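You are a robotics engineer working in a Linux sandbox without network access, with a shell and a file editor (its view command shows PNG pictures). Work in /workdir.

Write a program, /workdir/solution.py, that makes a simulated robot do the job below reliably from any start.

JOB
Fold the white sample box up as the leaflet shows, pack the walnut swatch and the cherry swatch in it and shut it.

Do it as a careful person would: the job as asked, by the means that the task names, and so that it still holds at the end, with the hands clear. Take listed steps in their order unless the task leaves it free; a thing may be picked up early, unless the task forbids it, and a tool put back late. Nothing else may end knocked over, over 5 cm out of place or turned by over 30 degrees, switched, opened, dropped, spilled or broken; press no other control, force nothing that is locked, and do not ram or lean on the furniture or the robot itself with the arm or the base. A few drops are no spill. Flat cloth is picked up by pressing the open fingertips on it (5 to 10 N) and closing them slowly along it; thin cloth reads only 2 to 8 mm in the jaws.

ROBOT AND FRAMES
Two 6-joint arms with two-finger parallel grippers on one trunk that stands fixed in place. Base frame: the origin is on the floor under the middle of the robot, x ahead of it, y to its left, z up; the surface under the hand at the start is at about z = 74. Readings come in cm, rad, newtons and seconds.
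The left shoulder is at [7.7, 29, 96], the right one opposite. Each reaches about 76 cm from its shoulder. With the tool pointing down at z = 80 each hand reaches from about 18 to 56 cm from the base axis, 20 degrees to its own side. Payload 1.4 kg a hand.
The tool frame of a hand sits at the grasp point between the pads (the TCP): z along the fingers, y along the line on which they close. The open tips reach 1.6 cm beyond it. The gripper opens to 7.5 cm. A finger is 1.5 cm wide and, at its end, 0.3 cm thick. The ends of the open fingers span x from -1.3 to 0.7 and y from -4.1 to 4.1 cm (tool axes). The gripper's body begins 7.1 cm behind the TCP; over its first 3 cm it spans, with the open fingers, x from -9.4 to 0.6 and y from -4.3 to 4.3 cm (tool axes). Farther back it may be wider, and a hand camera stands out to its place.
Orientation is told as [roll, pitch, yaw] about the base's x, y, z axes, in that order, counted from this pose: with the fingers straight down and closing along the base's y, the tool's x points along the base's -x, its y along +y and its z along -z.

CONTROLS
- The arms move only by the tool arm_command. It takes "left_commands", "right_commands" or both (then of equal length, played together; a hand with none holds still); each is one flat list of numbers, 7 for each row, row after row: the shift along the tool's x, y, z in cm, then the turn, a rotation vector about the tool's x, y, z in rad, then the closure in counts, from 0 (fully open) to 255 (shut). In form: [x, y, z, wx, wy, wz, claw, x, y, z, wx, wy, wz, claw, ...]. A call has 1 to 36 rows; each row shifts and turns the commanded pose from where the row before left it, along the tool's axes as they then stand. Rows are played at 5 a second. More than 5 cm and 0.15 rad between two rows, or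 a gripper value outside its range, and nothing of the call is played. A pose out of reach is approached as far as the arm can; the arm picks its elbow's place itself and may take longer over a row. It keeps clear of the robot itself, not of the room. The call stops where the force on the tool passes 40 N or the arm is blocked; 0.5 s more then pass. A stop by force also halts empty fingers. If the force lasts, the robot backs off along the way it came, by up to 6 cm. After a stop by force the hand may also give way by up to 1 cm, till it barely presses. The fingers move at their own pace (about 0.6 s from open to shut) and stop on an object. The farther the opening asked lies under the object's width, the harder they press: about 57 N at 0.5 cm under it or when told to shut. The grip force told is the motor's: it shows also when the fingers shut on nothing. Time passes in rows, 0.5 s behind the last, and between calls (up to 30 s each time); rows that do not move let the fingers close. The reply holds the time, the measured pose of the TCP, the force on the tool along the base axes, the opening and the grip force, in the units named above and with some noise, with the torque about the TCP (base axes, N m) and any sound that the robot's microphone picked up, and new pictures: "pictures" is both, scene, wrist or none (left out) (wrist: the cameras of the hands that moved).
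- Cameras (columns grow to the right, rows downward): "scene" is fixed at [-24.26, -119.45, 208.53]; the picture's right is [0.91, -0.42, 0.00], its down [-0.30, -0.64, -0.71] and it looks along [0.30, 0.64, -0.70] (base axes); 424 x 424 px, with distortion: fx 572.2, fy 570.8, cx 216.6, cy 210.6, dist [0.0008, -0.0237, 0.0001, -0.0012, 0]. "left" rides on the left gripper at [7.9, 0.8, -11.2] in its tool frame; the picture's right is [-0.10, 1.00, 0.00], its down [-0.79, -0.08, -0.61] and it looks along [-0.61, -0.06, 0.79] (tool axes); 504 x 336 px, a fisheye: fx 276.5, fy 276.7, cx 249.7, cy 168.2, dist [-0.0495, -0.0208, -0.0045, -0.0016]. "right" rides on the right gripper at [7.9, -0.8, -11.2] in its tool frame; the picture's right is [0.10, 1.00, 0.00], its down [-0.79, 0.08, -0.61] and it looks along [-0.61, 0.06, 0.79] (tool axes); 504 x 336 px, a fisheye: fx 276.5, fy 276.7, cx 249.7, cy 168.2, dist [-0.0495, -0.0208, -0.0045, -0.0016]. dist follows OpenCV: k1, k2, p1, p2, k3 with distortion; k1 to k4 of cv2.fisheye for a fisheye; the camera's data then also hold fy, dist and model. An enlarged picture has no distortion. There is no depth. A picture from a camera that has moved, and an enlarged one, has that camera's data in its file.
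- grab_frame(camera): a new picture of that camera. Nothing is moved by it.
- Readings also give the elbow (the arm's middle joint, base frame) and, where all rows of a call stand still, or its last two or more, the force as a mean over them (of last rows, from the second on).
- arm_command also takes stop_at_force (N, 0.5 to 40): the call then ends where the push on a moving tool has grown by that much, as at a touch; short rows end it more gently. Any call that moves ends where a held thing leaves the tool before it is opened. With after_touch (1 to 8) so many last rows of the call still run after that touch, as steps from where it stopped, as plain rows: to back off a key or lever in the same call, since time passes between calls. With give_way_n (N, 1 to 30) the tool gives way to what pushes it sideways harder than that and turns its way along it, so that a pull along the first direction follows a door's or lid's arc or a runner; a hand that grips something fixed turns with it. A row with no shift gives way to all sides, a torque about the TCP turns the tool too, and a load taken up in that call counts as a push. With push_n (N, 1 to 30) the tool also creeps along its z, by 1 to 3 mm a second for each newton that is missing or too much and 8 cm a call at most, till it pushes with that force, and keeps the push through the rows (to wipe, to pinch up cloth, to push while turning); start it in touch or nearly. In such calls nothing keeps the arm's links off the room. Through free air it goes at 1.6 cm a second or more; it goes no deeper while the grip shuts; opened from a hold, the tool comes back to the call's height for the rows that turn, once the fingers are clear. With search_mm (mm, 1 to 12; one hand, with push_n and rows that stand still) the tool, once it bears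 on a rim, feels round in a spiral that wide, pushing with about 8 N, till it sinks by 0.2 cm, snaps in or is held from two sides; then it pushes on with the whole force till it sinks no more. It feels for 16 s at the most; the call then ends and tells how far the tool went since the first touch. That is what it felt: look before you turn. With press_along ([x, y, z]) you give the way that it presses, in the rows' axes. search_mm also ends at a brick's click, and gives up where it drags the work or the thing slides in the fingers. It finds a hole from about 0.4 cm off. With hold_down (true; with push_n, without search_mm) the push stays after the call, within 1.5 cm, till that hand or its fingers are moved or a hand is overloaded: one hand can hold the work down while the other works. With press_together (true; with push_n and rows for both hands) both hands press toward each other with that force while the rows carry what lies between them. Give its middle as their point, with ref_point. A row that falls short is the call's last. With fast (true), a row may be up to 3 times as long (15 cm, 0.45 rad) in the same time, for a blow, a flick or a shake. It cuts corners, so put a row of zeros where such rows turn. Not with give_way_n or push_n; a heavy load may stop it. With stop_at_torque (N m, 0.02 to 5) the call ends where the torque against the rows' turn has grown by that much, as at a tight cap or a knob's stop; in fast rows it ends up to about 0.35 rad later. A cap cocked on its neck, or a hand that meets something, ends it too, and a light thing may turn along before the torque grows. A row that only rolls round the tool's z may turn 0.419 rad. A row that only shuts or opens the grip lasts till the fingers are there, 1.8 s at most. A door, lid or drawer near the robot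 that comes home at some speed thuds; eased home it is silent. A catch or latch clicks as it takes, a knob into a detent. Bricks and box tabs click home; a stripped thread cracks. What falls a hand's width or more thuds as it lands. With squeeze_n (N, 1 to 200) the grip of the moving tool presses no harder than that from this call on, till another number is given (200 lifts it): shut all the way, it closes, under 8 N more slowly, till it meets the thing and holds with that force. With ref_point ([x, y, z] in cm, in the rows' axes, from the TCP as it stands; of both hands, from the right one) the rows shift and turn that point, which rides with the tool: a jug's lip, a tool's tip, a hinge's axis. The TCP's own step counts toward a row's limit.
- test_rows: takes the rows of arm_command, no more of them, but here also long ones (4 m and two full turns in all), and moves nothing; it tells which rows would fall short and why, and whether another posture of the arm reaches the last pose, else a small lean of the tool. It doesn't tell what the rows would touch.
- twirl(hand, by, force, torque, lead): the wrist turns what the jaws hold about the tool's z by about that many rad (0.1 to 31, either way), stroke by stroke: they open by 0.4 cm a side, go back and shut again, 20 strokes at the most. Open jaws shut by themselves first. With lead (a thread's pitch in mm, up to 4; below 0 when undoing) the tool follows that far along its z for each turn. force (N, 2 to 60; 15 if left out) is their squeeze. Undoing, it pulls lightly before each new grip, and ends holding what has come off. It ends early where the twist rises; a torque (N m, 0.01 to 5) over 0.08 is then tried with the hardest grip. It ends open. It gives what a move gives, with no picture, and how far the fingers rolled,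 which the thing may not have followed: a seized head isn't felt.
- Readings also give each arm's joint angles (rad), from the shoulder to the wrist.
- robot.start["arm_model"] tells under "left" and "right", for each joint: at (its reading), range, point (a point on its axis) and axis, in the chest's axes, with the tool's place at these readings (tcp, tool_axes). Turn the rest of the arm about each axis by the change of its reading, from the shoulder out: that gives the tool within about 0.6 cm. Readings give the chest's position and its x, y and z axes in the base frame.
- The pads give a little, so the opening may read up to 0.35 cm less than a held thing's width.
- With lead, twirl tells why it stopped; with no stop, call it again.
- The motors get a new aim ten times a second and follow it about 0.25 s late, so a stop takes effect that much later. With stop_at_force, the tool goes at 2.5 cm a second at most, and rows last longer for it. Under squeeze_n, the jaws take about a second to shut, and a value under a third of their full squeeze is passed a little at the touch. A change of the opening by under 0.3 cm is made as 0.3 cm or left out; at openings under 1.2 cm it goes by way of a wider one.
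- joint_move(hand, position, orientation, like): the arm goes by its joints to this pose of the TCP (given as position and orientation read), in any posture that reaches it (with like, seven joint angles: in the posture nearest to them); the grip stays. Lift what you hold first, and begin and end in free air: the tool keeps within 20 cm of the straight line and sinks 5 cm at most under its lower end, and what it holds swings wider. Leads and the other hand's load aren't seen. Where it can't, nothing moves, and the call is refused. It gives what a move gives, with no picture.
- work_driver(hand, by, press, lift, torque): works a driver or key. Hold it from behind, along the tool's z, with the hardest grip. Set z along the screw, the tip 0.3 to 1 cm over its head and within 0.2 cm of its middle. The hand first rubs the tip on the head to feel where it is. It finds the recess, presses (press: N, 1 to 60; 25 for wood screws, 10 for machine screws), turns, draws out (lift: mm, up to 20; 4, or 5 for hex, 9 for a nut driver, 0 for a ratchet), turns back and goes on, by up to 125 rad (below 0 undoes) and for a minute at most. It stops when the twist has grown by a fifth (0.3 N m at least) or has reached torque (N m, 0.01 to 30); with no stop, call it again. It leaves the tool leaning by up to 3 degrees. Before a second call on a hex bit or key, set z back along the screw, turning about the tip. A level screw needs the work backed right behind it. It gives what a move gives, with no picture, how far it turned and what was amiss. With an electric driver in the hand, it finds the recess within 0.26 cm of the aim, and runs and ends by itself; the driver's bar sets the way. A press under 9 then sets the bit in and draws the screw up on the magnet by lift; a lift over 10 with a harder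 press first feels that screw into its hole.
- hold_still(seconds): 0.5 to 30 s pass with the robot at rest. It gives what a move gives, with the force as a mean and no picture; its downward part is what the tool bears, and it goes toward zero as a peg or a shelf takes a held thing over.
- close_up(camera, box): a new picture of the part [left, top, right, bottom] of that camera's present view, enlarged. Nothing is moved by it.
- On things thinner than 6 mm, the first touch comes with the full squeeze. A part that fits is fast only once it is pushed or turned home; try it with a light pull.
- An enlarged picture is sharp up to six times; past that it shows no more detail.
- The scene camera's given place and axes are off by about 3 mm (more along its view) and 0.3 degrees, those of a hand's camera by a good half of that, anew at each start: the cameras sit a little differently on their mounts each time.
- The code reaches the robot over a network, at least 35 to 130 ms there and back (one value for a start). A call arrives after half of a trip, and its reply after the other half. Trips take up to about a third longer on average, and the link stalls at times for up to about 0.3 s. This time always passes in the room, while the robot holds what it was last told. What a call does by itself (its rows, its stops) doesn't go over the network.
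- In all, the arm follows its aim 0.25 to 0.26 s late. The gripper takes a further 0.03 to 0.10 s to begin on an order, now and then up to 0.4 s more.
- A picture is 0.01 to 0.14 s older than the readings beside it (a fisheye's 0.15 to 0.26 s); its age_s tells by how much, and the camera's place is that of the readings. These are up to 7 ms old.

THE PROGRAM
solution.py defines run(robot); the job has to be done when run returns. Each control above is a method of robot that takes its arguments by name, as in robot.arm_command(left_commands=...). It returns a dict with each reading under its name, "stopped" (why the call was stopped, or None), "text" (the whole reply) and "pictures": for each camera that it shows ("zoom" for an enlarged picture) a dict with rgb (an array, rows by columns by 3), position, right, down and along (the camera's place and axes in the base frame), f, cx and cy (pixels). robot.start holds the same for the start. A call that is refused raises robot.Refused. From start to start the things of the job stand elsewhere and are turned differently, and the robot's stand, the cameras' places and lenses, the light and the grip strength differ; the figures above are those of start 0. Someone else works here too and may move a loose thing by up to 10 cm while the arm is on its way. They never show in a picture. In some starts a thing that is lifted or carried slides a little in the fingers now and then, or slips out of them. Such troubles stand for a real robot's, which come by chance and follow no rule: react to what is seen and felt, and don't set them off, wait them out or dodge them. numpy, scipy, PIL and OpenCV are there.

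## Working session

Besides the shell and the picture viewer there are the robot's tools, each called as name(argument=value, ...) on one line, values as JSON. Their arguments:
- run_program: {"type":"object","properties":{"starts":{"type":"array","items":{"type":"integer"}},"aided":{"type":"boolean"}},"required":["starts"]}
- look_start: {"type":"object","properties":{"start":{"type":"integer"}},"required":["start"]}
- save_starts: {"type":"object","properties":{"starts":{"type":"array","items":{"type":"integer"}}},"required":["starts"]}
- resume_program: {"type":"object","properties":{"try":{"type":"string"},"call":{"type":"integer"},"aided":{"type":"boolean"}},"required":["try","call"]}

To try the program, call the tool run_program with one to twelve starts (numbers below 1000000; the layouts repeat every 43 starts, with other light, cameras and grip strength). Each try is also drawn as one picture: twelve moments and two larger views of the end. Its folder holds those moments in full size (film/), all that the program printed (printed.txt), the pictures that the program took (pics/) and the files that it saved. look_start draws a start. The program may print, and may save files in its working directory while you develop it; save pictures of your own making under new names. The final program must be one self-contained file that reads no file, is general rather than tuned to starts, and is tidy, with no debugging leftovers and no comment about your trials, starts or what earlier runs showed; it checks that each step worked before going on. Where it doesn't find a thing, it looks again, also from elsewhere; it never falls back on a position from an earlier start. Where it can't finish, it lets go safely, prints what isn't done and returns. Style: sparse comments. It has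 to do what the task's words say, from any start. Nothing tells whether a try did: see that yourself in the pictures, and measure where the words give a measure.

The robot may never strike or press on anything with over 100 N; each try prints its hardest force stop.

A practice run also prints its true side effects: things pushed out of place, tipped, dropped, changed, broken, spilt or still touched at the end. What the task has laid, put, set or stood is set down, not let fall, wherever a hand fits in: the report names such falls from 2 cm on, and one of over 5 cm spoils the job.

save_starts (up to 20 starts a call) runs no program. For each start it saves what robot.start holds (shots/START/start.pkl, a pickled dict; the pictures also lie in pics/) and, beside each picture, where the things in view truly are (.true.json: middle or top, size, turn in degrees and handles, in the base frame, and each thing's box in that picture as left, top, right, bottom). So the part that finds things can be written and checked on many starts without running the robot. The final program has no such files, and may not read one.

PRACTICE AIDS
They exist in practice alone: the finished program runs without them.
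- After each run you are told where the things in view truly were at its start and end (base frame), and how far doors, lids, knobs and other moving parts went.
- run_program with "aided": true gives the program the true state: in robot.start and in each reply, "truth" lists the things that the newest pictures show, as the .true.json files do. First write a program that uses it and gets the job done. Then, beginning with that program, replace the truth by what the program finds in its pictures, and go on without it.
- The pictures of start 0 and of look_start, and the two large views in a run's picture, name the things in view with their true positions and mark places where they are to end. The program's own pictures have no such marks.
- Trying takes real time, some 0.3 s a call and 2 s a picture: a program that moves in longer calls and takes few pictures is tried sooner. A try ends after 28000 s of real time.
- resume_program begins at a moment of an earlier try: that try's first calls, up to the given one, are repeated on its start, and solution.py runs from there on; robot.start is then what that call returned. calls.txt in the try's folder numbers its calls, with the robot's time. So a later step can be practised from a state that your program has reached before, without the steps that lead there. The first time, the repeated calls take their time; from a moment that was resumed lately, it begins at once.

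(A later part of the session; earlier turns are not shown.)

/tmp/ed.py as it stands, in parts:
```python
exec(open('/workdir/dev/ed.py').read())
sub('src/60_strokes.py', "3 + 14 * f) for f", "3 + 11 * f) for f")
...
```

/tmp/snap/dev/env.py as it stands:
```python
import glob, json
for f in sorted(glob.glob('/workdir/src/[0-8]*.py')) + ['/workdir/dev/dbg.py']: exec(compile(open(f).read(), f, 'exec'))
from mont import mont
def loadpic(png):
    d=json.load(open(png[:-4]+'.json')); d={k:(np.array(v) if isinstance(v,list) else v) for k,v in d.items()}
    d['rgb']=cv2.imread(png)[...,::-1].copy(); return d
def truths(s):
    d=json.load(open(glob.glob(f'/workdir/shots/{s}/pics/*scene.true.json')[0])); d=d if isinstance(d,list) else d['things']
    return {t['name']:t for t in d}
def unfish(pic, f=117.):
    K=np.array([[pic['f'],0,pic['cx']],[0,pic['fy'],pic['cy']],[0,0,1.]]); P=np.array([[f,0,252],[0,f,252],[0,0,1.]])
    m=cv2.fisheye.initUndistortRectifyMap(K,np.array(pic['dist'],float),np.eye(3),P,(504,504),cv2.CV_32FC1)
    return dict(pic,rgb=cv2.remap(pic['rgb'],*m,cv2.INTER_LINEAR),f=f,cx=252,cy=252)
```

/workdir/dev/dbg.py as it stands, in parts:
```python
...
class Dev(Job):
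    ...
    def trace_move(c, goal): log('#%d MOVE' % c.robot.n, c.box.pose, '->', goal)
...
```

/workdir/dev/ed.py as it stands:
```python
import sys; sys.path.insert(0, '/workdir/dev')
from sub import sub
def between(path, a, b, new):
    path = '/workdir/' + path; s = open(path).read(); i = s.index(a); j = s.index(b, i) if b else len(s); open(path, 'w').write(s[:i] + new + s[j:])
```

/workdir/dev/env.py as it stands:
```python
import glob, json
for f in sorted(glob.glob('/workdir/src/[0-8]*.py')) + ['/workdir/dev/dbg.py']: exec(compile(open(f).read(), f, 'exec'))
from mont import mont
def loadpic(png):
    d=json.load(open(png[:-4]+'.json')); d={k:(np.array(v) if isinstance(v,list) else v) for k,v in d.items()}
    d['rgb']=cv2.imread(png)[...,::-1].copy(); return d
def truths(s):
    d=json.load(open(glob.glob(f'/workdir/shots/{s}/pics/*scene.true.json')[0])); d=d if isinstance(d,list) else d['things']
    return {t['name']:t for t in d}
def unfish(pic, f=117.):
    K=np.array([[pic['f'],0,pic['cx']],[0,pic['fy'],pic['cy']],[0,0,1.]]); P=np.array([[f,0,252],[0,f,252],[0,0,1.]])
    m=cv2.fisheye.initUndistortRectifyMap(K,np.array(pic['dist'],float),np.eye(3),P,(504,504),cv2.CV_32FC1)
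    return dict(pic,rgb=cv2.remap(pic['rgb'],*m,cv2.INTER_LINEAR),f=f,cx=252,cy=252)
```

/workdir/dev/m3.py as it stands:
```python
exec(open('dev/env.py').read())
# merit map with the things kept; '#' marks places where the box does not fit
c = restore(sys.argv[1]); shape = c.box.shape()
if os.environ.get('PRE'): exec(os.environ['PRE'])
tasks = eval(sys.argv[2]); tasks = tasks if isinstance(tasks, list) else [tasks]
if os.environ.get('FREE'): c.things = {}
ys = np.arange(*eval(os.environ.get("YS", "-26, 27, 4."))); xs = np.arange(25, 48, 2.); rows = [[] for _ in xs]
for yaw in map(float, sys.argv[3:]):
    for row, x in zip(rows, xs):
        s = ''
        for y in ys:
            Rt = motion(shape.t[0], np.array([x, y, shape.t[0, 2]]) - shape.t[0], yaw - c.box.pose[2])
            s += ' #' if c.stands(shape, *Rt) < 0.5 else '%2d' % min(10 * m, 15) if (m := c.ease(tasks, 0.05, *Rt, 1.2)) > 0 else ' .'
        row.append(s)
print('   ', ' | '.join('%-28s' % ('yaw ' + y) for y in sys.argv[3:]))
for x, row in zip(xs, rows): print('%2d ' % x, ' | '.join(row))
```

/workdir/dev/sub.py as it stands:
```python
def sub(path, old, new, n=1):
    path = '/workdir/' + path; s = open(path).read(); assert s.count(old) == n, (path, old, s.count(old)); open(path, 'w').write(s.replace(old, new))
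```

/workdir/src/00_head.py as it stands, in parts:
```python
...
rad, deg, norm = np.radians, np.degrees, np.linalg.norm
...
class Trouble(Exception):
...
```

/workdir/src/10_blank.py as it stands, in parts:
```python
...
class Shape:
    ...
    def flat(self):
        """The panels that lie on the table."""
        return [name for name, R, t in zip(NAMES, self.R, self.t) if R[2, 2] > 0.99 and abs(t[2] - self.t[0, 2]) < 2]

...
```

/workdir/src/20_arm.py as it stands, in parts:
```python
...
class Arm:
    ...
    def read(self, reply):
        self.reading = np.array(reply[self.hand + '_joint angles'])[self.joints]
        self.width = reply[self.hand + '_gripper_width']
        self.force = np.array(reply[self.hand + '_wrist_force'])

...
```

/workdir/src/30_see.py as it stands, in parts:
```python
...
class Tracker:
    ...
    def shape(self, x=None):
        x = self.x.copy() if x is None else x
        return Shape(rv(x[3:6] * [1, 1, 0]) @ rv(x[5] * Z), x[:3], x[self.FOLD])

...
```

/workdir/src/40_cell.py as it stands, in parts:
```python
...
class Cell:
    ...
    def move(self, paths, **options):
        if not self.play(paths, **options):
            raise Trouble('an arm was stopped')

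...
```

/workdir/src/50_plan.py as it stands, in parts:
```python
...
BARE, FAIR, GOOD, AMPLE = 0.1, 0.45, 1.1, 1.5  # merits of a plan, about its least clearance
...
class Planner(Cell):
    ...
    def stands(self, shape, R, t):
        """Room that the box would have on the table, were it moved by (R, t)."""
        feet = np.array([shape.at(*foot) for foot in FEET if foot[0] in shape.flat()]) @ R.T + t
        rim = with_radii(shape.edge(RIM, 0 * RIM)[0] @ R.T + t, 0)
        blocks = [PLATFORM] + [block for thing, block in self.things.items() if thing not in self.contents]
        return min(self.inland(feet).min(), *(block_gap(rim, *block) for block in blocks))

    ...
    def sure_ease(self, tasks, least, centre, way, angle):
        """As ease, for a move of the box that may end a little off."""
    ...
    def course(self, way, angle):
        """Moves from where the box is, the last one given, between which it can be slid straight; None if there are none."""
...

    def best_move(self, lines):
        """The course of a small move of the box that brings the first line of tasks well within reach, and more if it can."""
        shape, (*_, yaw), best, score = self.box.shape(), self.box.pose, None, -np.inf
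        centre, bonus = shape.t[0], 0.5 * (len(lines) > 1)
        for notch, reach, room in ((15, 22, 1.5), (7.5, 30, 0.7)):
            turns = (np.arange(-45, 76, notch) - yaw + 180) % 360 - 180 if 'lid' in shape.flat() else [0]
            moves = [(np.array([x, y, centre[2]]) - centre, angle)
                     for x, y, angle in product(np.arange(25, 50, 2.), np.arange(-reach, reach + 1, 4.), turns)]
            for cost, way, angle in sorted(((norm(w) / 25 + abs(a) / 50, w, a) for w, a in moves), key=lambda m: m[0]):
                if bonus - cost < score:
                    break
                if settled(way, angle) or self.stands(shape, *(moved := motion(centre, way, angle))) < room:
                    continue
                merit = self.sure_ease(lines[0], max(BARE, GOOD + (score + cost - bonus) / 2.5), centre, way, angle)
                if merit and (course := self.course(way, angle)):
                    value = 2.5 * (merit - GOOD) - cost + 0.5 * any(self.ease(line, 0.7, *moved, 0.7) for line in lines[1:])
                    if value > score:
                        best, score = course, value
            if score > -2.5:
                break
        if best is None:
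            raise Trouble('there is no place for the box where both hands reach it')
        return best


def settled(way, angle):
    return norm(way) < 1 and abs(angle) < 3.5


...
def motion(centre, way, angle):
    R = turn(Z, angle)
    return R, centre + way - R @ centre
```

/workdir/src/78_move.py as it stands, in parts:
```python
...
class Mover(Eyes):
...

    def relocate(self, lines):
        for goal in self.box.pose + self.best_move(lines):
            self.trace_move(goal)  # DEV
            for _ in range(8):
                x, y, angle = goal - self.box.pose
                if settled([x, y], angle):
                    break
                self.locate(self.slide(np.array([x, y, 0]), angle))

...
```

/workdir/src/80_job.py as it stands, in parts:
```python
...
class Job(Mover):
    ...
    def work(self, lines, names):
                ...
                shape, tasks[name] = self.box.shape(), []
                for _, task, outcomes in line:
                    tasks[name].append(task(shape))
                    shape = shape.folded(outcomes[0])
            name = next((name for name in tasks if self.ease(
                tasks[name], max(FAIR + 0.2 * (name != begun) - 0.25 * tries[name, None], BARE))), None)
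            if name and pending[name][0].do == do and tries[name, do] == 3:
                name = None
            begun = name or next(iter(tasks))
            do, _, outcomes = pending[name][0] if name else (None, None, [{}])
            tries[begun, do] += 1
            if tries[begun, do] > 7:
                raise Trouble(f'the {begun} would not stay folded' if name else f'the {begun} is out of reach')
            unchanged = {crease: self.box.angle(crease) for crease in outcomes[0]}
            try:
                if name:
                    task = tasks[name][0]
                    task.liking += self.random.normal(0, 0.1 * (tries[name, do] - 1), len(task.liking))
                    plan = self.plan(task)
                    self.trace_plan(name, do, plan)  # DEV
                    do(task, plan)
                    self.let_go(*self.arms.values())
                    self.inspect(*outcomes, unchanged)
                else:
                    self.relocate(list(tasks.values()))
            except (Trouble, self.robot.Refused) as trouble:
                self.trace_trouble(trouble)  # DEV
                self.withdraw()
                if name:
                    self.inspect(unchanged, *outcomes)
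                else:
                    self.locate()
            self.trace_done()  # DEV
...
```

```bash
cd /workdir && python3 - <<'E'
exec(open('/workdir/dev/ed.py').read())
between('src/50_plan.py', "    def best_move(self, lines):", "def settled(way, angle):", '''    def moves(self, notch, reach, room):
        """Shifts and turns that take the box to where it has room, with their costs, the smallest first."""
        shape, (*_, yaw) = self.box.shape(), self.box.pose
        turns = (np.arange(-45, 76, notch) - yaw + 180) % 360 - 180 if 'lid' in shape.flat() else [0]
        moves = [(np.array([x, y, self.table]) - shape.t[0], angle)
                 for x, y, angle in product(np.arange(25, 50, 2.), np.arange(-reach, reach + 1, 4.), turns)]
        for cost, way, angle in sorted(((norm(w) / 25 + abs(a) / 50, w, a) for w, a in moves), key=lambda move: move[0]):
            if not settled(way, angle) and self.stands(shape, *motion(shape.t[0], way, angle)) > room:
                yield cost, way, angle

    def best_move(self, lines):
        """The name of a line of tasks and the course of a small move of the box that brings it well within reach,
        and other lines too if it can."""
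        centre, bonus, best, score, ease = self.box.shape().t[0], 0.5 * (len(lines) > 1), None, -np.inf, 0
        for grid, name in product(((15, 22, 1.5), (7.5, 30, 0.7)), lines):
            for cost, way, angle in self.moves(*grid):
                if bonus - cost < score:
                    break
                merit = self.sure_ease(lines[name], max(BARE, GOOD + (score + cost - bonus) / 2.5), centre, way, angle)
                if merit and (course := self.course(way, angle)):
                    more = any(self.ease(lines[other], 0.7, *motion(centre, way, angle), 0.7) for other in lines if other != name)
                    if (value := 2.5 * (merit - GOOD) - cost + bonus * more) > score:
                        best, score, ease = (name, course), value, merit
            if ease > FAIR:
                break
        if best is None:
            raise Trouble('there is no place for the box where both hands reach it')
        return best


''')
between('src/78_move.py', "    def relocate(self, lines):", "            self.trace_move(goal)", '''    def relocate(self, course):
        for goal in self.box.pose + course:
''')
between('src/80_job.py', "            begun = name or next(iter(tasks))", "            tries[begun, do] += 1", '''            begun, course = (name, None) if name else self.best_move(tasks)
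            do, _, outcomes = pending[name][0] if name else (None, None, [{}])
''')
sub('src/80_job.py', "self.relocate(list(tasks.values()))", "self.relocate(course)")
E
export OMP_NUM_THREADS=1 OPENBLAS_NUM_THREADS=1; timeout 570 python3 - 38 < dev/dry.py; grep -v "eye" /tmp/dry/38/log.txt | cut -c1-200 | sed -n '35,200p' | grep -v " = t=" | head -70;  cat /tmp/d1.txt /tmp/d2.txt | grep -A1 -E "^(34|36|39)"
```

```text
38 finished
   sim 996 s, real 209 s; MOVE 12 slide 21 CARRY [ 4 NUDGE 0 TROUBLE 1 LIMIT 0 NO GAZE 0
   ROUTE None 1.7 s
#129 TROUBLE Trouble('no free way for the right arm') t=197  None
#133 PINCH_UP near side: left ('near side', -5.5, -1, -14) merit 1.08 help None
#141 CARRY_OVER near side: right ('near side', 180, -5.5, -1, -14, (12, 12)) merit 0.70 help (('base', np.float64(5.0), 3), 25, 7.5, 180, 28, 180)
== ears (real 40 s, cpu 39 s)
#167 MOVE [28.47 13.79 56.04] -> [35.  6. 15.]
  #167 slide [ 6.53 -7.79  0.  ] -41
      2 hands -> [34.33  6.63 25.26]
  #182 slide [ 0.67 -0.63  0.  ] -10
      2 hands -> [34.88  6.35 17.73]
#194 TURN_EAR far back ear: left ('far back ear', -1, 26) merit 1.50 help (('base', 0, np.float64(-10.0)), 16, 7.5, 90, 28, 90)
#215 TURN_EAR near front ear: right ('near front ear', -1, 26) merit 0.97 help (('base', 0, np.float64(10.0)), 16, 7.5, 0, 0, 0)
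#236 TURN_EAR far front ear: right ('far front ear', -1, 26) merit 0.73 help (('base', -4, np.float64(10.0)), 16, 7.5, 60, 0, 60)
#257 MOVE [34.88  6.35 17.73] -> [36.94 16.17  5.11]
  #257 slide [2.06 9.83 0.  ] -13
      2 hands -> [36.93 16.09  9.98]
  #269 slide [0.01 0.08 0.  ] -5
      2 hands -> [37.4  16.92  7.47]
#279 MOVE [37.4  16.92  7.47] -> [39.  26.  -7.5]
  #279 slide [1.6  9.08 0.  ] -15
      2 hands -> [38.87 25.73 -3.93]
  #291 slide [0.13 0.27 0.  ] -4
      2 hands -> [38.42 26.61 -5.54]
#301 TURN_EAR near back ear: left ('near back ear', 1, 24) merit 1.10 help (('base', -4, np.float64(-10.0)), 16, 7.5, 120, 28, 120)
== front (real 61 s, cpu 60 s)
#326 MOVE [38.42 26.61 -5.54] -> [37. 18. -0.]
  #326 slide [-1.42 -8.61  0.  ] 6
      2 hands -> [37.32 17.06 -1.45]
#338 CARRY_OVER front wall: right (0, -1, 0) merit 1.17 help (('base', 0, 5.5), 25, 0.0, 45, 20, -55)
#358 ROLL_OVER front wall: right (2.2, -1, 14) merit 1.50 help (('base', 0, 5.5), 25, 0.0, 315, 35, -90)
#381 LOCK front wall: left (0, -1, 14) merit 1.50 help None
== wings (real 67 s, cpu 67 s)
#393 MOVE [37.32 17.06 -1.45] -> [34.16 17.06 -1.45]
  #393 slide [-3.16  0.    0.  ] 0
      1 hands -> [34.3  17.16 -1.25]
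#399 MOVE [34.3  17.16 -1.25] -> [ 31. -14.  -0.]
  #399 slide [ -3.3  -31.16   0.  ] 1
      1 hands -> [ 30.33 -14.03  -0.4 ]
#412 PINCH_UP far wing: left ('far wing', 22.8, 1, -14) merit 1.41 help None
#420 CARRY_OVER far wing: left ('far wing', 180, 22.8, 1, 28, (12, 32)) merit 0.73 help (('lid', np.float64(-5.0), 19.5), 20, 7.5, 90, -14, 90)
   ROUTE None 5.3 s
#445 MOVE [ 30.33 -14.03  -0.4 ] -> [ 35. -14.  -0.]
  #445 slide [4.67 0.03 0.  ] 0
      1 hands -> [ 34.92 -13.59  -0.34]
#453 PINCH_UP tuck: left ('tuck', -3, 1, 0) merit 1.50 help None
#461 CARRY_OVER tuck: left ('tuck', 108, 3, 1, 0, (12, 32)) merit 1.50 help (('lid', -4.5, 16), 20, 7.5, 120, 28, 120)
#482 MOVE [ 34.92 -13.59  -0.34] -> [ 33. -14. -15.]
  #482 slide [-1.92 -0.41  0.  ] -15
      2 hands -> [ 33.29 -14.84 -10.94]
  #493 slide [-0.29  0.84  0.  ] -4
      2 hands -> [ 31.68 -13.53 -14.45]
  #503 slide [ 1.32 -0.47  0.  ] -1
      1 hands -> [ 33.1  -13.39 -13.25]
#510 MOVE [ 33.1  -13.39 -13.25] -> [ 31. -14. -15.]
  #510 slide [-2.1  -0.61  0.  ] -2
      1 hands -> [ 30.95 -13.55 -14.23]
#516 PINCH_UP near wing: right ('near wing', 24.5, 1, 14) merit 0.17 help None
#524 CARRY_OVER near wing: left ('near wing', 180, 22.8, 1, -28, (12, 32)) merit 0.11 help (('lid', np.float64(1.5), 17), 20, 7.5, 30, 14, 30)
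== back (real 192 s, cpu 190 s)
#553 MOVE [ 30.95 -13.55 -14.23] -> [ 37. -10.   0.]
  #553 slide [6.05 3.55 0.  ] 14
      2 hands -> [ 37.79 -10.09  -3.13]
#564 LIFT back wall: left ('near wing', -1, 0) merit 1.30 help (('base', 0, -2), 14, 0.0, 0, 20, 55)
#580 SWING back wall: left (-3, -90, 55, False) merit 1.09 help (('base', 0, -2), 14, 0.0, 90, 35, 90)
== pack (real 202 s, cpu 201 s)
   note [ 42. -28.   0.] shade 0.00
   note [ 50. -37.   0.] shade 1.00
#597 CARRY [ 42. -28.   0.] shade 0.00 -> [41.74 -9.31 86.87]
   note [41.74 -9.31 86.87] shade 0.00
   to [41.74 -9.31]
34 finished
   sim 789 s, real 286 s; MOVE 6 slide 8 CARRY [ 4 NUDGE 0 TROUBLE 0 LIMIT 0 NO GAZE 0
36 finished
   sim 779 s, real 118 s; MOVE 4 slide 8 CARRY [ 4 NUDGE 1 TROUBLE 0 LIMIT 0 NO GAZE 0
--
39 finished
   sim 743 s, real 181 s; MOVE 5 slide 6 CARRY [ 4 NUDGE 0 TROUBLE 0 LIMIT 0 NO GAZE 0
```

```bash
cd /workdir && export OMP_NUM_THREADS=1 OPENBLAS_NUM_THREADS=1; 
for t in "nipping(shape,'near wing')" "sweeping(shape.folded({'near wing':14}),'near wing',180)" ; do echo "$t"; PRE="c.things={'leaflet':c.things['leaflet']}" YS="-30,11,4." python3 - /tmp/dry/38/st/482.pkl "$t" -30 -22 -15 -7 0 7 15 < dev/m3.py | sed -n '1p;4,13p' | sed 's/      |/|/g'; FREE=1 YS="-30,11,4." python3 - /tmp/dry/38/st/482.pkl "$t" -30 -22 -15 -7 0 7 15 < dev/m3.py | sed -n '1p;4,13p' | sed 's/      |/|/g'; done
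```

```text
nipping(shape,'near wing')
    yaw -30                | yaw -22                | yaw -15                | yaw -7                 | yaw 0                  | yaw 7                  | yaw 15                      
29   # # # # # # # # # # # |  # # # # # # # # # # # |  # # # # # # # # # # # |  . . . . . . . . . . . |  . . . . . . . . . . . |  . . . . . . . . . . . |  # # # # # # # # # # #
31  12 # # # # # # # # # # | 12121212 8 5 # # # # 6 |  . . . . 2 . . . . . . |  . . . . . . . . . . . |  . . . . . . . . . . . |  . . . . . . . . . . . |  . . . . . . . . . . .
33   # # # # # # # # # # # | 1212 # # # # # # # # # |  6 6 6 4 4 0 . # # 2 3 |  . . . . . . . . . . . |  . . . . . . . . . . . |  . . . . . . . . . . . |  . . . . . . . . . . .
35   # # # # # # # # # # # |  # # # # # # # # # # # | 121212 # # # # # # #12 |  . . . . . . . . . . . |  . . . . . . . . . . . |  . . . . . . . . . . . |  . . . . . . . . . . .
37   # # # # # # # # # # # |  # # # # # # # # # # # |  # # # # # # # # # # # |  910 8 4 2 7 # # # 4 3 |  . . . . . . . . . . . |  . . . . . . . . . . . |  . . . . . . . . . . .
39   # # # # # # # # # # # |  # # # # # # # # # # # |  # # # # # # # # # # # | 1212 # # # # # # # # # |  3 4 4 4 412121211 7 # |  . . . . . . . . . . . |  . . . . . . . . . . .
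41   # # # # # # # # # # # |  # # # # # # # # # # # |  # # # # # # # # # # # |  # # # # # # # # # # # | 12101010 # # # # # # # |  . . 0 4 611121110 # # |  . . . . . . . . # # #
43   # # # # # # # # # # # |  # # # # # # # # # # # |  # # # # # # # # # # # |  # # # # # # # # # # # | 12 # # # # # # # # # # |  5 7 8121212 # # # # # |  2 . 1 4 611 # # # # #
45   # # # # # # # # # # # |  # # # # # # # # # # # |  # # # # # # # # # # # |  # # # # # # # # # # # |  # # # # # # # # # # # | 1212 # # # # # # # # # |  5 9101212 # # # # # #
47   # # # # # # # # # # # |  # # # # # # # # # # # |  # # # # # # # # # # # |  # # # # # # # # # # # |  # # # # # # # # # # # |  # # # # # # # # # # # | 1212 # # # # # # # # #
    yaw -30                | yaw -22                | yaw -15                | yaw -7                 | yaw 0                  | yaw 7                  | yaw 15                      
29   # # # # # # # # # # # |  # # # # # # # # # # # |  # # # # # # # # # # # |  . . . . . . . . . . . |  . . . . . . . . . . . |  . . . . . . . . . . . |  # # # # # # # # # # #
31  1212121212 51212121212 | 12121212 8 5 3 7 6 6 6 |  . . . . 2 . . . . . . |  . . . . . . . . . . . |  . . . . . . . . . . . |  . . . . . . . . . . . |  . . . . . . . . . . .
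33  1212121210 31212121212 | 1212121212111212121212 |  6 6 6 4 4 0 . . 0 2 3 |  . . . . . . . . . . . |  . . . . . . . . . . . |  . . . . . . . . . . . |  . . . . . . . . . . .
35  12121212 7 . 512121212 | 1212121210 41012121212 | 12121212101010 6 6 912 |  . . . . . . . . . . . |  . . . . . . . . . . . |  . . . . . . . . . . . |  . . . . . . . . . . .
37  12121210 . . . 8 71212 | 12121212 6 . 512121212 | 1212121210 91212121212 |  910 8 4 2 7 5 2 3 4 3 |  . . . . . . . . . . . |  . . . . . . . . . . . |  . . . . . . . . . . .
39  121211 0 . . . 1 8 612 | 12121210 . . . 7121212 | 12121212 6 8 711121212 | 1212121211121212121212 |  3 4 4 4 412121211 7 2 |  . . . . . . . . . . . |  . . . . . . . . . . .
41  1212 . . . . . . 2 5 6 | 121212 . . . . . 7 5 9 | 121212 . . . 1 6121112 | 1212121110121212121212 | 1210101012121212121212 |  . . 0 4 61112111011 7 |  . . . . . . . . . . 0
43   7 . . . . . . . . 3 . | 12 8 . . . . . . . 5 7 | 1211 . . . . . . 611 8 | 1212 8 2 71112 9111212 | 1212121212121212121212 |  5 7 81212121212121212 |  2 . 1 4 6111210 9 9 9
45   . . . . . . . . . . . |  . . . . . . . . . . 4 |  2 . . . . . . . . 4 7 |  8 3 . . 2 5 5 4 51012 | 12 8 . 712121212121212 | 1212121212121212121212 |  5 9101212121212121212
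47   . . . . . . . . . . . |  . . . . . . . . . . . |  . . . . . . . . . . 0 |  . . . . . . . . . 2 6 |  2 . . . 2 512 6 7 8 8 |  6 3121212121212121212 | 1212121212121212121212
sweeping(shape.folded({'near wing':14}),'near wing',180)
    yaw -30                | yaw -22                | yaw -15                | yaw -7                 | yaw 0                  | yaw 7                  | yaw 15                      
29   # # # # # # # # # # # |  # # # # # # # # # # # |  # # # # # # # # # # # |  . . . . . . . . . . . |  . . . . . . . . . . . |  . . . . . . . . . . . |  # # # # # # # # # # #
31   7 # # # # # # # # # # |  7 810101111 # # # # . |  . . 1 4 4 4 4 4 . . . |  . . . . . . . . . . . |  . . . . . . . . . . . |  . . . . . . . . . . . |  . . . . . . . . . . .
33   # # # # # # # # # # # |  7 3 # # # # # # # # # |  1 1 410 81111 # # . . |  . . . . . . . . . . . |  . . . . . . . . . . . |  . . . . . . . . . . . |  . . . . . . . . . . .
35   # # # # # # # # # # # |  # # # # # # # # # # # |  7 7 7 # # # # # # # . |  . . . 0 4 4 4 . . . . |  . . . . . . . . . . . |  . . . . . . . . . . . |  . . . . . . . . . . .
37   # # # # # # # # # # # |  # # # # # # # # # # # |  # # # # # # # # # # # |  5 . . . . 8 # # # . . |  . . . . . . . . . . . |  . . . . . . . . . . . |  . . . . . . . . . . .
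39   # # # # # # # # # # # |  # # # # # # # # # # # |  # # # # # # # # # # # |  . . # # # # # # # # # |  . . . . . . 1 . . . # |  . . . . . . . . . . . |  . . . . . . . . . . .
41   # # # # # # # # # # # |  # # # # # # # # # # # |  # # # # # # # # # # # |  # # # # # # # # # # # |  . . . . # # # # # # # |  1 1 . . . . . . . # # |  . . . . . . . . # # #
43   # # # # # # # # # # # |  # # # # # # # # # # # |  # # # # # # # # # # # |  # # # # # # # # # # # |  . # # # # # # # # # # |  . . . . . . # # # # # |  2 2 1 1 . . # # # # #
45   # # # # # # # # # # # |  # # # # # # # # # # # |  # # # # # # # # # # # |  # # # # # # # # # # # |  # # # # # # # # # # # |  . . # # # # # # # # # |  2 2 2 1 . # # # # # #
47   # # # # # # # # # # # |  # # # # # # # # # # # |  # # # # # # # # # # # |  # # # # # # # # # # # |  # # # # # # # # # # # |  # # # # # # # # # # # |  2 2 # # # # # # # # #
    yaw -30                | yaw -22                | yaw -15                | yaw -7                 | yaw 0                  | yaw 7                  | yaw 15                      
29   # # # # # # # # # # # |  # # # # # # # # # # # |  # # # # # # # # # # # |  . . . . . . . . . . . |  . . . . . . . . . . . |  . . . . . . . . . . . |  # # # # # # # # # # #
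31   7 811111111 8 2 . . . |  7 81010111111 3 . . . |  . . 1 4 4 4 4 4 . . . |  . . . . . . . . . . . |  . . . . . . . . . . . |  . . . . . . . . . . . |  . . . . . . . . . . .
33   7 911111111 6 . . . . |  7 3 7101111 9 . . . . |  1 1 410 81111 . . . . |  . . . . . . . . . . . |  . . . . . . . . . . . |  . . . . . . . . . . . |  . . . . . . . . . . .
35   71011111110 . . . . . |  . . 7101111 4 . . . . |  7 7 7 7 811 5 . . . . |  . . . 0 4 4 4 . . . . |  . . . . . . . . . . . |  . . . . . . . . . . . |  . . . . . . . . . . .
37   710111111 8 . . . . . |  . 7 7111110 . . . . . |  . . . 7 911 . . . . . |  5 . . . . 8 5 . . . . |  . . . . . . . . . . . |  . . . . . . . . . . . |  . . . . . . . . . . .
39   710111111 . . . . . . |  . 7 71111 2 . . . . . |  . . . 711 5 . . . . . |  . . . . . 5 . . . . . |  . . . . . . 1 . . . . |  . . . . . . . . . . . |  . . . . . . . . . . .
41   9111110 1 . . . . . . |  7 7 911 5 . . . . . . |  . . . 7 5 . . . . . . |  . . . . . 5 . . . . . |  . . . . . . . . . . . |  1 1 . . . . . . . . . |  . . . . . . . . . . .
43  1011 5 5 . . . . . . . |  7 7 8 5 . . . . . . . |  . . 5 5 5 . . . . . . |  . . . . . 2 . . . . . |  . . . . . . . . . . . |  . . . . . . . . . . . |  2 2 1 1 . . . . . . .
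45   4 5 5 . . . . . . . . |  4 4 5 2 . . . . . . . |  . . 4 5 0 . . . . . . |  . . . . 4 . . . . . . |  . . . . . . . . . . . |  . . . . . . . . . . . |  2 2 2 1 . . . . . . .
47   5 3 . . . . . . . . . |  4 5 4 . . . . . . . . |  . . 4 . . . . . . . . |  . . . . . . . . . . . |  . . . . . . . . . . . |  . . . . . . . . . . . |  2 2 . . . . . . . . .
```

```bash
cd /workdir && python3 - <<'E'
exec(open('/workdir/dev/ed.py').read())
sub('src/50_plan.py', """        centre, bonus, best, score, ease = self.box.shape().t[0], 0.5 * (len(lines) > 1), None, -np.inf, 0
""", """        centre, bonus = self.box.shape().t[0], 0.5 * (len(lines) > 1)
        best, score, ease = (next(iter(lines)), []), -np.inf, 0
""")
sub('src/50_plan.py', """        if best is None:
            raise Trouble('there is no place for the box where both hands reach it')
""", "")
sub('src/78_move.py', "for goal in self.box.pose + course:", "for goal in [self.box.pose + move for move in course]:")
E
export OMP_NUM_THREADS=1 OPENBLAS_NUM_THREADS=1; (LAST=ears python3 - 5 < dev/dry.py) ; sh mk.sh dev/full.py; python3 -c "import ast;ast.parse(open('solution.py').read())"
```

```text
5 finished
   sim 407 s, real 39 s; MOVE 3 slide 8 CARRY [ 2 NUDGE 0 TROUBLE 0 LIMIT 0 NO GAZE 0
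```

run_program(starts=[3,9,11,30,31,32,33,34,35,36,37,38], aided=true)

```text
start 3: the program ran to its end; ended at 1222 s after 750 calls; force stops 0; side effects: none; picture: runs/075_start3/film.png
truly, at the start (base frame, cm): white sample box middle [51.2, 5.1, 74.1], turned 7.0 degrees; walnut swatch middle [36.1, -19.3, 74.8], turned -137.0 degrees; white sample box inside top [51.2, 5.3, 74.3], turned 7.0 degrees; cherry swatch middle [49.6, -21.4, 74.8], turned -44.0 degrees; white sample box lid flap middle [47.5, 35.0, 74.1], turned to 0.0 degrees (shut 90.0, open 0.0); white sample box left lid wing middle [37.7, 24.4, 74.1], turned to 0.0 degrees (shut 90.0, open 0.0); white sample box lid middle [48.7, 25.5, 74.1], turned to 0.0 degrees (shut 90.0, open 0.0); white sample box left back ear middle [38.0, 14.0, 74.1], turned to 0.0 degrees (shut 90.0, open 0.0)
truly, at the end (base frame, cm): white sample box middle [41.2, -7.5, 74.1], turned 14.0 degrees; walnut swatch middle [44.4, -5.5, 75.1], turned -75.0 degrees; white sample box inside top [41.2, -7.4, 74.3], turned 14.0 degrees; cherry swatch middle [37.0, -8.1, 75.1], turned -77.0 degrees; white sample box left front ear middle [36.6, -16.7, 76.4], turned to 89.6 degrees (shut 90.0, open 0.0); white sample box wall top middle [43.1, -15.2, 78.8], turned to 93.4 degrees (shut 90.0, open 0.0); white sample box front wall middle [43.2, -15.5, 76.5], turned to 89.4 degrees (shut 90.0, open 0.0); white sample box inner wall middle [43.0, -14.8, 76.5], turned to 85.8 degrees (shut 90.0, open 0.0); white sample box lid flap middle [42.9, -14.4, 76.3], turned to 84.7 degrees (shut 90.0, open 0.0); white sample box left side middle [31.9, -9.8, 76.5], turned to 91.3 degrees (shut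 90.0, open 0.0); white sample box left lid wing middle [32.3, -9.2, 76.7], turned to 92.8 degrees (shut 90.0, open 0.0); white sample box right front ear middle [49.6, -13.6, 76.5], turned to 89.6 degrees (shut 90.0, open 0.0); white sample box lid middle [41.1, -6.9, 78.5], turned to 94.9 degrees (shut 90.0, open 0.0); white sample box left back ear middle [32.6, -1.6, 76.4], turned to 89.5 degrees (shut 90.0, open 0.0); white sample box right lid wing middle [50.1, -4.9, 76.7], turned to 89.8 degrees (shut 90.0, open 0.0); white sample box right side middle [50.6, -5.3, 76.5], turned to 89.7 degrees (shut 90.0, open 0.0)
truly, parts that move: white sample box lid flap turns from 90 (shut) to 0 (open) degrees: 0 at the start, 0 to 115.1 on the way, 84.7 at the end; white sample box left lid wing turns from 90 (shut) to 0 (open) degrees: 0 at the start, 0 to 172 on the way, 92.8 at the end; white sample box lid turns from 90 (shut) to 0 (open) degrees: 0 at the start, -2.6 to 94.9 on the way, 94.9 at the end; white sample box left back ear turns from 90 (shut) to 0 (open) degrees: 0 at the start, -57 to 172 on the way, 89.5 at the end; white sample box left front ear turns from 90 (shut) to 0 (open) degrees: -0 at the start, -65.9 to 172 on the way, 89.6 at the end; white sample box inner wall turns from 90 (shut) to 0 (open) degrees: 0 at the start, 0 to 109.9 on the way, 85.8 at the end; white sample box wall top turns from 90 (shut) to 0 (open) degrees: -0 at the start, -0.6 to 97.7 on the way, 93.4 at the end; white sample box front wall turns from 90 (shut) to 0 (open) degrees: -0 at the start, -0.4 to 91 on the way, 89.4 at the end
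finished

start 9: the program ran to its end; ended at 1186 s after 717 calls; force stops 0; side effects: none; picture: runs/075_start9/film.png
truly, at the start (base frame, cm): white sample box middle [45.2, -1.7, 74.1], turned -30.0 degrees; walnut swatch middle [41.2, -34.0, 74.8], turned 160.0 degrees; white sample box inside top [45.3, -1.6, 74.3], turned -30.0 degrees; cherry swatch middle [59.5, -25.9, 74.8], turned -142.0 degrees; white sample box left side middle [34.8, 4.2, 74.1], turned to 0.0 degrees (shut 90.0, open 0.0); white sample box left front ear middle [29.5, -5.1, 74.1], turned to -0.0 degrees (shut 90.0, open 0.0); white sample box left back ear middle [40.0, 13.3, 74.1], turned to 0.0 degrees (shut 90.0, open 0.0); white sample box inner wall middle [37.4, -15.5, 74.1], turned to 0.0 degrees (shut 90.0, open 0.0); white sample box wall top middle [38.7, -13.2, 74.1], turned to -0.0 degrees (shut 90.0, open 0.0); white sample box right front ear middle [50.3, -17.0, 74.1], turned to -0.0 degrees (shut 90.0, open 0.0); white sample box front wall middle [40.0, -10.9, 74.1], turned to -0.0 degrees (shut 90.0, open 0.0); white sample box back wall middle [50.4, 7.4, 74.1], turned to -0.0 degrees (shut 90.0, open 0.0); white sample box left lid wing middle [46.0, 21.8, 74.1], turned to 0.0 degrees (shut 90.0, open 0.0); white sample box lid middle [55.4, 16.1, 74.1], turned to 0.0 degrees (shut 90.0, open 0.0); white sample box right side middle [55.7, -7.7, 74.1], turned to 0.0 degrees (shut 90.0, open 0.0); white sample box right back ear middle [60.8, 1.4, 74.1], turned to 0.0 degrees (shut 90.0, open 0.0)
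truly, at the end (base frame, cm): white sample box middle [41.3, -14.1, 74.1], turned 9.0 degrees; walnut swatch middle [44.8, -13.2, 75.1], turned 99.0 degrees; white sample box inside top [41.3, -14.0, 74.3], turned 9.0 degrees; cherry swatch middle [37.2, -13.8, 75.1], turned -78.0 degrees; white sample box left front ear middle [35.8, -22.9, 76.5], turned to 89.6 degrees (shut 90.0, open 0.0); white sample box wall top middle [42.5, -21.9, 78.9], turned to 87.1 degrees (shut 90.0, open 0.0); white sample box front wall middle [42.5, -22.2, 76.5], turned to 89.4 degrees (shut 90.0, open 0.0); white sample box inner wall middle [42.4, -21.5, 76.6], turned to 92.0 degrees (shut 90.0, open 0.0); white sample box lid flap middle [42.3, -21.1, 76.3], turned to 84.7 degrees (shut 90.0, open 0.0); white sample box left side middle [31.7, -15.6, 76.5], turned to 89.8 degrees (shut 90.0, open 0.0); white sample box left lid wing middle [32.1, -15.0, 76.7], turned to 89.3 degrees (shut 90.0, open 0.0); white sample box right front ear middle [49.1, -20.9, 76.5], turned to 89.6 degrees (shut 90.0, open 0.0); white sample box lid middle [41.2, -13.4, 78.5], turned to 95.0 degrees (shut 90.0, open 0.0); white sample box left back ear middle [33.2, -7.4, 76.5], turned to 89.4 degrees (shut 90.0, open 0.0); white sample box right lid wing middle [50.2, -12.3, 76.7], turned to 93.3 degrees (shut 90.0, open 0.0); white sample box right side middle [50.8, -12.7, 76.5], turned to 89.8 degrees (shut 90.0, open 0.0)
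truly, parts that move: white sample box left side turns from 90 (shut) to 0 (open) degrees: 0 at the start, 0 to 161.4 on the way, 89.8 at the end; white sample box left front ear turns from 90 (shut) to 0 (open) degrees: -0 at the start, -78.9 to 172 on the way, 89.6 at the end; white sample box left back ear turns from 90 (shut) to 0 (open) degrees: 0 at the start, -78.8 to 172 on the way, 89.4 at the end; white sample box inner wall turns from 90 (shut) to 0 (open) degrees: 0 at the start, 0 to 109.7 on the way, 92 at the end; white sample box wall top turns from 90 (shut) to 0 (open) degrees: -0 at the start, -0.8 to 97.5 on the way, 87.1 at the end; white sample box right front ear turns from 90 (shut) to 0 (open) degrees: -0 at the start, -78.1 to 172 on the way, 89.6 at the end; white sample box front wall turns from 90 (shut) to 0 (open) degrees: -0 at the start, -0.6 to 90.8 on the way, 89.4 at the end; white sample box back wall turns from 90 (shut) to 0 (open) degrees: -0 at the start, -1.9 to 90.5 on the way, 87.5 at the end
finished

start 11: the program ran to its end; ended at 1049 s after 661 calls; force stops 2, the hardest at 40 N; side effects: none; picture: runs/075_start11/film.png
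truly, at the start (base frame, cm): white sample box middle [41.9, 12.7, 74.1], turned -3.0 degrees; walnut swatch middle [37.3, -25.7, 74.8], turned -38.0 degrees; white sample box inside top [41.9, 12.9, 74.3], turned -3.0 degrees; cherry swatch middle [58.8, -20.7, 74.8], turned 63.0 degrees; white sample box left side middle [29.9, 13.2, 74.1], turned to 0.0 degrees (shut 90.0, open 0.0); white sample box left front ear middle [29.5, 2.5, 74.1], turned to -0.0 degrees (shut 90.0, open 0.0); white sample box left back ear middle [30.4, 23.7, 74.1], turned to 0.0 degrees (shut 90.0, open 0.0); white sample box front wall middle [41.5, 2.2, 74.1], turned to -0.0 degrees (shut 90.0, open 0.0); white sample box back wall middle [42.4, 23.2, 74.1], turned to -0.0 degrees (shut 90.0, open 0.0); white sample box wall top middle [41.3, -0.5, 74.1], turned to -0.0 degrees (shut 90.0, open 0.0); white sample box inner wall middle [41.2, -3.2, 74.1], turned to 0.0 degrees (shut 90.0, open 0.0); white sample box left lid wing middle [31.9, 34.0, 74.1], turned to 0.0 degrees (shut 90.0, open 0.0); white sample box right side middle [53.9, 12.1, 74.1], turned to 0.0 degrees (shut 90.0, open 0.0); white sample box lid middle [42.8, 33.2, 74.1], turned to 0.0 degrees (shut 90.0, open 0.0); white sample box right front ear middle [53.4, 1.4, 74.1], turned to -0.0 degrees (shut 90.0, open 0.0); white sample box right back ear middle [54.4, 22.6, 74.1], turned to 0.0 degrees (shut 90.0, open 0.0)
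truly, at the end (base frame, cm): white sample box middle [40.8, 10.0, 74.1], turned -15.0 degrees; walnut swatch middle [50.4, -36.5, 74.8], turned 1.0 degrees; white sample box inside top [40.8, 10.1, 74.3], turned -15.0 degrees; cherry swatch middle [36.1, -36.5, 74.8], turned 4.0 degrees; white sample box left lid wing middle [35.4, 32.9, 74.2], turned to 0.2 degrees (shut 90.0, open 0.0); white sample box lid flap middle [48.4, 39.1, 74.2], turned to 0.8 degrees (shut 90.0, open 0.0); white sample box lid middle [46.0, 29.8, 74.2], turned to -0.4 degrees (shut 90.0, open 0.0); white sample box left back ear middle [36.1, 19.4, 76.4], turned to 87.7 degrees (shut 90.0, open 0.0); white sample box back wall middle [43.4, 20.1, 74.2], turned to 0.3 degrees (shut 90.0, open 0.0); white sample box left side middle [31.5, 12.4, 76.5], turned to 91.8 degrees (shut 90.0, open 0.0); white sample box right lid wing middle [56.7, 27.3, 74.2], turned to 0.3 degrees (shut 90.0, open 0.0); white sample box right back ear middle [49.7, 15.8, 76.7], turned to 88.9 degrees (shut 90.0, open 0.0); white sample box left front ear middle [32.4, 4.0, 76.4], turned to 89.6 degrees (shut 90.0, open 0.0); white sample box right side middle [50.3, 7.5, 76.5], turned to 85.4 degrees (shut 90.0, open 0.0); white sample box inner wall middle [38.5, 1.2, 79.6], turned to 71.4 degrees (shut 90.0, open 0.0); white sample box wall top middle [38.0, -0.8, 78.2], turned to 29.4 degrees (shut 90.0, open 0.0)
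truly, parts that move: white sample box left side turns from 90 (shut) to 0 (open) degrees: 0 at the start, 0 to 156.9 on the way, 91.8 at the end; white sample box left front ear turns from 90 (shut) to 0 (open) degrees: -0 at the start, -66 to 172 on the way, 89.6 at the end; white sample box left back ear turns from 90 (shut) to 0 (open) degrees: 0 at the start, -57.2 to 172 on the way, 87.7 at the end; white sample box front wall turns from 90 (shut) to 0 (open) degrees: -0 at the start, -0.5 to 91.4 on the way, 52 at the end; white sample box back wall turns from 90 (shut) to 0 (open) degrees: -0 at the start, -1.4 to 1.3 on the way, 0.3 at the end; white sample box wall top turns from 90 (shut) to 0 (open) degrees: -0 at the start, -0.9 to 98 on the way, 29.4 at the end; white sample box inner wall turns from 90 (shut) to 0 (open) degrees: 0 at the start, 0 to 127.5 on the way, 71.4 at the end; white sample box left lid wing turns from 90 (shut) to 0 (open) degrees: 0 at the start, 0 to 0.2 on the way, 0.2 at the end
gave up in front the front wall would not stay folded

start 30: the program ran to its end; ended at 1246 s after 783 calls; force stops 1, the hardest at 40 N; side effects: none; picture: runs/075_start30/film.png
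truly, at the start (base frame, cm): white sample box middle [43.8, 14.3, 74.1], turned 28.0 degrees; walnut swatch middle [25.6, -6.0, 74.8], turned -90.0 degrees; white sample box inside top [43.7, 14.4, 74.3], turned 28.0 degrees; cherry swatch middle [56.0, -15.7, 74.8], turned -175.0 degrees; white sample box back wall middle [38.8, 23.5, 74.1], turned to -0.0 degrees (shut 90.0, open 0.0); white sample box left back ear middle [28.2, 17.8, 74.1], turned to 0.0 degrees (shut 90.0, open 0.0); white sample box left side middle [33.2, 8.6, 74.1], turned to 0.0 degrees (shut 90.0, open 0.0); white sample box left lid wing middle [24.2, 27.4, 74.1], turned to 0.0 degrees (shut 90.0, open 0.0); white sample box lid middle [34.0, 32.3, 74.1], turned to 0.0 degrees (shut 90.0, open 0.0); white sample box right back ear middle [49.3, 29.2, 74.1], turned to 0.0 degrees (shut 90.0, open 0.0); white sample box front wall middle [48.8, 5.0, 74.1], turned to -0.0 degrees (shut 90.0, open 0.0); white sample box left front ear middle [38.3, -0.9, 74.1], turned to -0.0 degrees (shut 90.0, open 0.0); white sample box right side middle [54.3, 20.0, 74.1], turned to 0.0 degrees (shut 90.0, open 0.0); white sample box right lid wing middle [43.5, 37.8, 74.1], turned to 0.0 degrees (shut 90.0, open 0.0); white sample box wall top middle [50.1, 2.7, 74.1], turned to -0.0 degrees (shut 90.0, open 0.0); white sample box lid flap middle [29.4, 40.7, 74.1], turned to 0.0 degrees (shut 90.0, open 0.0)
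truly, at the end (base frame, cm): white sample box middle [43.2, -6.7, 74.1], turned 18.0 degrees; walnut swatch middle [46.2, -5.4, 75.1], turned 108.0 degrees; white sample box inside top [43.2, -6.5, 74.3], turned 18.0 degrees; cherry swatch middle [38.8, -7.3, 75.1], turned -71.0 degrees; white sample box left front ear middle [39.2, -16.2, 76.4], turned to 89.6 degrees (shut 90.0, open 0.0); white sample box wall top middle [45.6, -14.2, 78.8], turned to 94.0 degrees (shut 90.0, open 0.0); white sample box front wall middle [45.7, -14.5, 76.5], turned to 89.4 degrees (shut 90.0, open 0.0); white sample box left side middle [34.1, -9.6, 76.5], turned to 91.2 degrees (shut 90.0, open 0.0); white sample box inner wall middle [45.5, -13.8, 76.5], turned to 85.1 degrees (shut 90.0, open 0.0); white sample box left lid wing middle [34.4, -9.0, 76.7], turned to 93.2 degrees (shut 90.0, open 0.0); white sample box lid flap middle [45.4, -13.4, 76.4], turned to 84.9 degrees (shut 90.0, open 0.0); white sample box lid middle [43.0, -6.0, 78.6], turned to 94.7 degrees (shut 90.0, open 0.0); white sample box right front ear middle [52.0, -12.1, 76.5], turned to 89.6 degrees (shut 90.0, open 0.0); white sample box left back ear middle [34.2, -1.3, 76.4], turned to 89.5 degrees (shut 90.0, open 0.0); white sample box back wall middle [40.7, 1.2, 76.5], turned to 87.5 degrees (shut 90.0, open 0.0)
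truly, parts that move: white sample box back wall turns from 90 (shut) to 0 (open) degrees: -0 at the start, -1.4 to 90.5 on the way, 87.5 at the end; white sample box left back ear turns from 90 (shut) to 0 (open) degrees: 0 at the start, -67.8 to 172 on the way, 89.5 at the end; white sample box left side turns from 90 (shut) to 0 (open) degrees: 0 at the start, 0 to 157.5 on the way, 91.2 at the end; white sample box left lid wing turns from 90 (shut) to 0 (open) degrees: 0 at the start, 0 to 172 on the way, 93.2 at the end; white sample box lid turns from 90 (shut) to 0 (open) degrees: 0 at the start, -2.4 to 94.7 on the way, 94.7 at the end; white sample box right back ear turns from 90 (shut) to 0 (open) degrees: 0 at the start, -78.9 to 172 on the way, 89.4 at the end; white sample box front wall turns from 90 (shut) to 0 (open) degrees: -0 at the start, -0.6 to 90.8 on the way, 89.4 at the end; white sample box left front ear turns from 90 (shut) to 0 (open) degrees: -0 at the start, -58.7 to 172 on the way, 89.6 at the end
finished

start 31: the program ran to its end; ended at 1264 s after 719 calls; force stops 1, the hardest at 41 N; side effects: none; picture: runs/075_start31/film.png
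truly, at the start (base frame, cm): white sample box middle [32.4, 11.9, 74.1], turned 3.0 degrees; walnut swatch middle [55.0, 4.5, 74.8], turned -140.0 degrees; white sample box inside top [32.4, 12.1, 74.3], turned 3.0 degrees; cherry swatch middle [51.4, -15.3, 74.8], turned 4.0 degrees; white sample box back wall middle [31.8, 22.4, 74.1], turned to -0.0 degrees (shut 90.0, open 0.0); white sample box right side middle [44.4, 12.6, 74.1], turned to 0.0 degrees (shut 90.0, open 0.0); white sample box right back ear middle [43.8, 23.0, 74.1], turned to 0.0 degrees (shut 90.0, open 0.0); white sample box front wall middle [33.0, 1.4, 74.1], turned to -0.0 degrees (shut 90.0, open 0.0); white sample box left side middle [20.4, 11.3, 74.1], turned to 0.0 degrees (shut 90.0, open 0.0); white sample box left back ear middle [19.8, 21.7, 74.1], turned to 0.0 degrees (shut 90.0, open 0.0); white sample box lid middle [31.2, 32.4, 74.1], turned to 0.0 degrees (shut 90.0, open 0.0); white sample box right front ear middle [45.0, 1.9, 74.1], turned to -0.0 degrees (shut 90.0, open 0.0); white sample box wall top middle [33.1, -1.3, 74.1], turned to -0.0 degrees (shut 90.0, open 0.0); white sample box right lid wing middle [42.2, 33.3, 74.1], turned to 0.0 degrees (shut 90.0, open 0.0); white sample box inner wall middle [33.3, -3.9, 74.1], turned to 0.0 degrees (shut 90.0, open 0.0); white sample box left front ear middle [21.0, 0.5, 74.1], turned to -0.0 degrees (shut 90.0, open 0.0)
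truly, at the end (base frame, cm): white sample box middle [41.5, -13.7, 74.1], turned 1.0 degrees; walnut swatch middle [44.9, -12.3, 75.1], turned -88.0 degrees; white sample box inside top [41.4, -13.5, 74.3], turned 1.0 degrees; cherry swatch middle [37.0, -13.0, 75.1], turned 93.0 degrees; white sample box left front ear middle [34.9, -21.6, 76.5], turned to 89.6 degrees (shut 90.0, open 0.0); white sample box wall top middle [41.6, -21.5, 78.8], turned to 93.6 degrees (shut 90.0, open 0.0); white sample box front wall middle [41.6, -21.8, 76.5], turned to 89.4 degrees (shut 90.0, open 0.0); white sample box inner wall middle [41.6, -21.1, 76.5], turned to 85.5 degrees (shut 90.0, open 0.0); white sample box lid flap middle [41.6, -20.7, 76.3], turned to 84.6 degrees (shut 90.0, open 0.0); white sample box left side middle [31.8, -13.9, 76.5], turned to 89.7 degrees (shut 90.0, open 0.0); white sample box left lid wing middle [32.2, -13.4, 76.7], turned to 89.0 degrees (shut 90.0, open 0.0); white sample box right front ear middle [48.4, -21.3, 76.5], turned to 89.6 degrees (shut 90.0, open 0.0); white sample box lid middle [41.4, -12.9, 78.5], turned to 95.0 degrees (shut 90.0, open 0.0); white sample box left back ear middle [34.3, -6.0, 76.5], turned to 89.4 degrees (shut 90.0, open 0.0); white sample box right lid wing middle [50.6, -13.0, 76.7], turned to 91.1 degrees (shut 90.0, open 0.0); white sample box right side middle [51.1, -13.4, 76.5], turned to 89.9 degrees (shut 90.0, open 0.0)
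truly, parts that move: white sample box back wall turns from 90 (shut) to 0 (open) degrees: -0 at the start, -1.8 to 90.5 on the way, 87.4 at the end; white sample box right side turns from 90 (shut) to 0 (open) degrees: 0 at the start, 0 to 155.9 on the way, 89.9 at the end; white sample box right back ear turns from 90 (shut) to 0 (open) degrees: 0 at the start, -54.4 to 172 on the way, 89.4 at the end; white sample box front wall turns from 90 (shut) to 0 (open) degrees: -0 at the start, -0.4 to 90.8 on the way, 89.4 at the end; white sample box left side turns from 90 (shut) to 0 (open) degrees: 0 at the start, 0 to 156.6 on the way, 89.7 at the end; white sample box left back ear turns from 90 (shut) to 0 (open) degrees: 0 at the start, -55.9 to 172 on the way, 89.4 at the end; white sample box lid turns from 90 (shut) to 0 (open) degrees: 0 at the start, -1.2 to 95 on the way, 95 at the end; white sample box right front ear turns from 90 (shut) to 0 (open) degrees: -0 at the start, -62.3 to 172 on the way, 89.6 at the end
finished

start 32: the program ran to its end; ended at 1285 s after 724 calls; force stops 1, the hardest at 40 N; side effects: none; picture: runs/075_start32/film.png
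truly, at the start (base frame, cm): white sample box middle [40.4, 19.4, 74.1], turned 13.0 degrees; walnut swatch middle [50.1, -8.0, 74.8], turned -12.0 degrees; white sample box inside top [40.4, 19.6, 74.3], turned 13.0 degrees; cherry swatch middle [38.3, -18.1, 74.8], turned -31.0 degrees; white sample box back wall middle [38.1, 29.7, 74.1], turned to -0.0 degrees (shut 90.0, open 0.0); white sample box left back ear middle [26.4, 27.0, 74.1], turned to 0.0 degrees (shut 90.0, open 0.0); white sample box left side middle [28.7, 16.8, 74.1], turned to 0.0 degrees (shut 90.0, open 0.0); white sample box right back ear middle [49.8, 32.3, 74.1], turned to 0.0 degrees (shut 90.0, open 0.0); white sample box right side middle [52.1, 22.1, 74.1], turned to 0.0 degrees (shut 90.0, open 0.0); white sample box lid middle [35.9, 39.5, 74.1], turned to 0.0 degrees (shut 90.0, open 0.0); white sample box front wall middle [42.7, 9.2, 74.1], turned to -0.0 degrees (shut 90.0, open 0.0); white sample box left lid wing middle [25.1, 37.3, 74.1], turned to 0.0 degrees (shut 90.0, open 0.0); white sample box wall top middle [43.3, 6.5, 74.1], turned to -0.0 degrees (shut 90.0, open 0.0); white sample box left front ear middle [31.1, 6.3, 74.1], turned to -0.0 degrees (shut 90.0, open 0.0); white sample box right lid wing middle [46.6, 42.2, 74.1], turned to 0.0 degrees (shut 90.0, open 0.0); white sample box right front ear middle [54.5, 11.6, 74.1], turned to -0.0 degrees (shut 90.0, open 0.0)
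truly, at the end (base frame, cm): white sample box middle [44.4, -11.2, 74.1], turned 5.0 degrees; walnut swatch middle [47.8, -10.8, 75.1], turned -84.0 degrees; white sample box inside top [44.4, -11.0, 74.3], turned 5.0 degrees; cherry swatch middle [40.1, -11.1, 75.1], turned 96.0 degrees; white sample box left front ear middle [38.4, -19.6, 76.5], turned to 89.6 degrees (shut 90.0, open 0.0); white sample box wall top middle [45.1, -19.0, 78.8], turned to 93.9 degrees (shut 90.0, open 0.0); white sample box front wall middle [45.1, -19.3, 76.5], turned to 89.4 degrees (shut 90.0, open 0.0); white sample box inner wall middle [45.1, -18.6, 76.5], turned to 85.2 degrees (shut 90.0, open 0.0); white sample box lid flap middle [45.0, -18.2, 76.3], turned to 84.6 degrees (shut 90.0, open 0.0); white sample box left side middle [34.8, -12.1, 76.5], turned to 89.8 degrees (shut 90.0, open 0.0); white sample box left lid wing middle [35.2, -11.6, 76.7], turned to 89.9 degrees (shut 90.0, open 0.0); white sample box right front ear middle [51.8, -18.4, 76.5], turned to 89.6 degrees (shut 90.0, open 0.0); white sample box lid middle [44.3, -10.5, 78.5], turned to 95.0 degrees (shut 90.0, open 0.0); white sample box left back ear middle [36.7, -4.0, 76.5], turned to 89.4 degrees (shut 90.0, open 0.0); white sample box right lid wing middle [53.4, -9.9, 76.7], turned to 93.9 degrees (shut 90.0, open 0.0); white sample box right side middle [54.0, -10.3, 76.5], turned to 89.7 degrees (shut 90.0, open 0.0)
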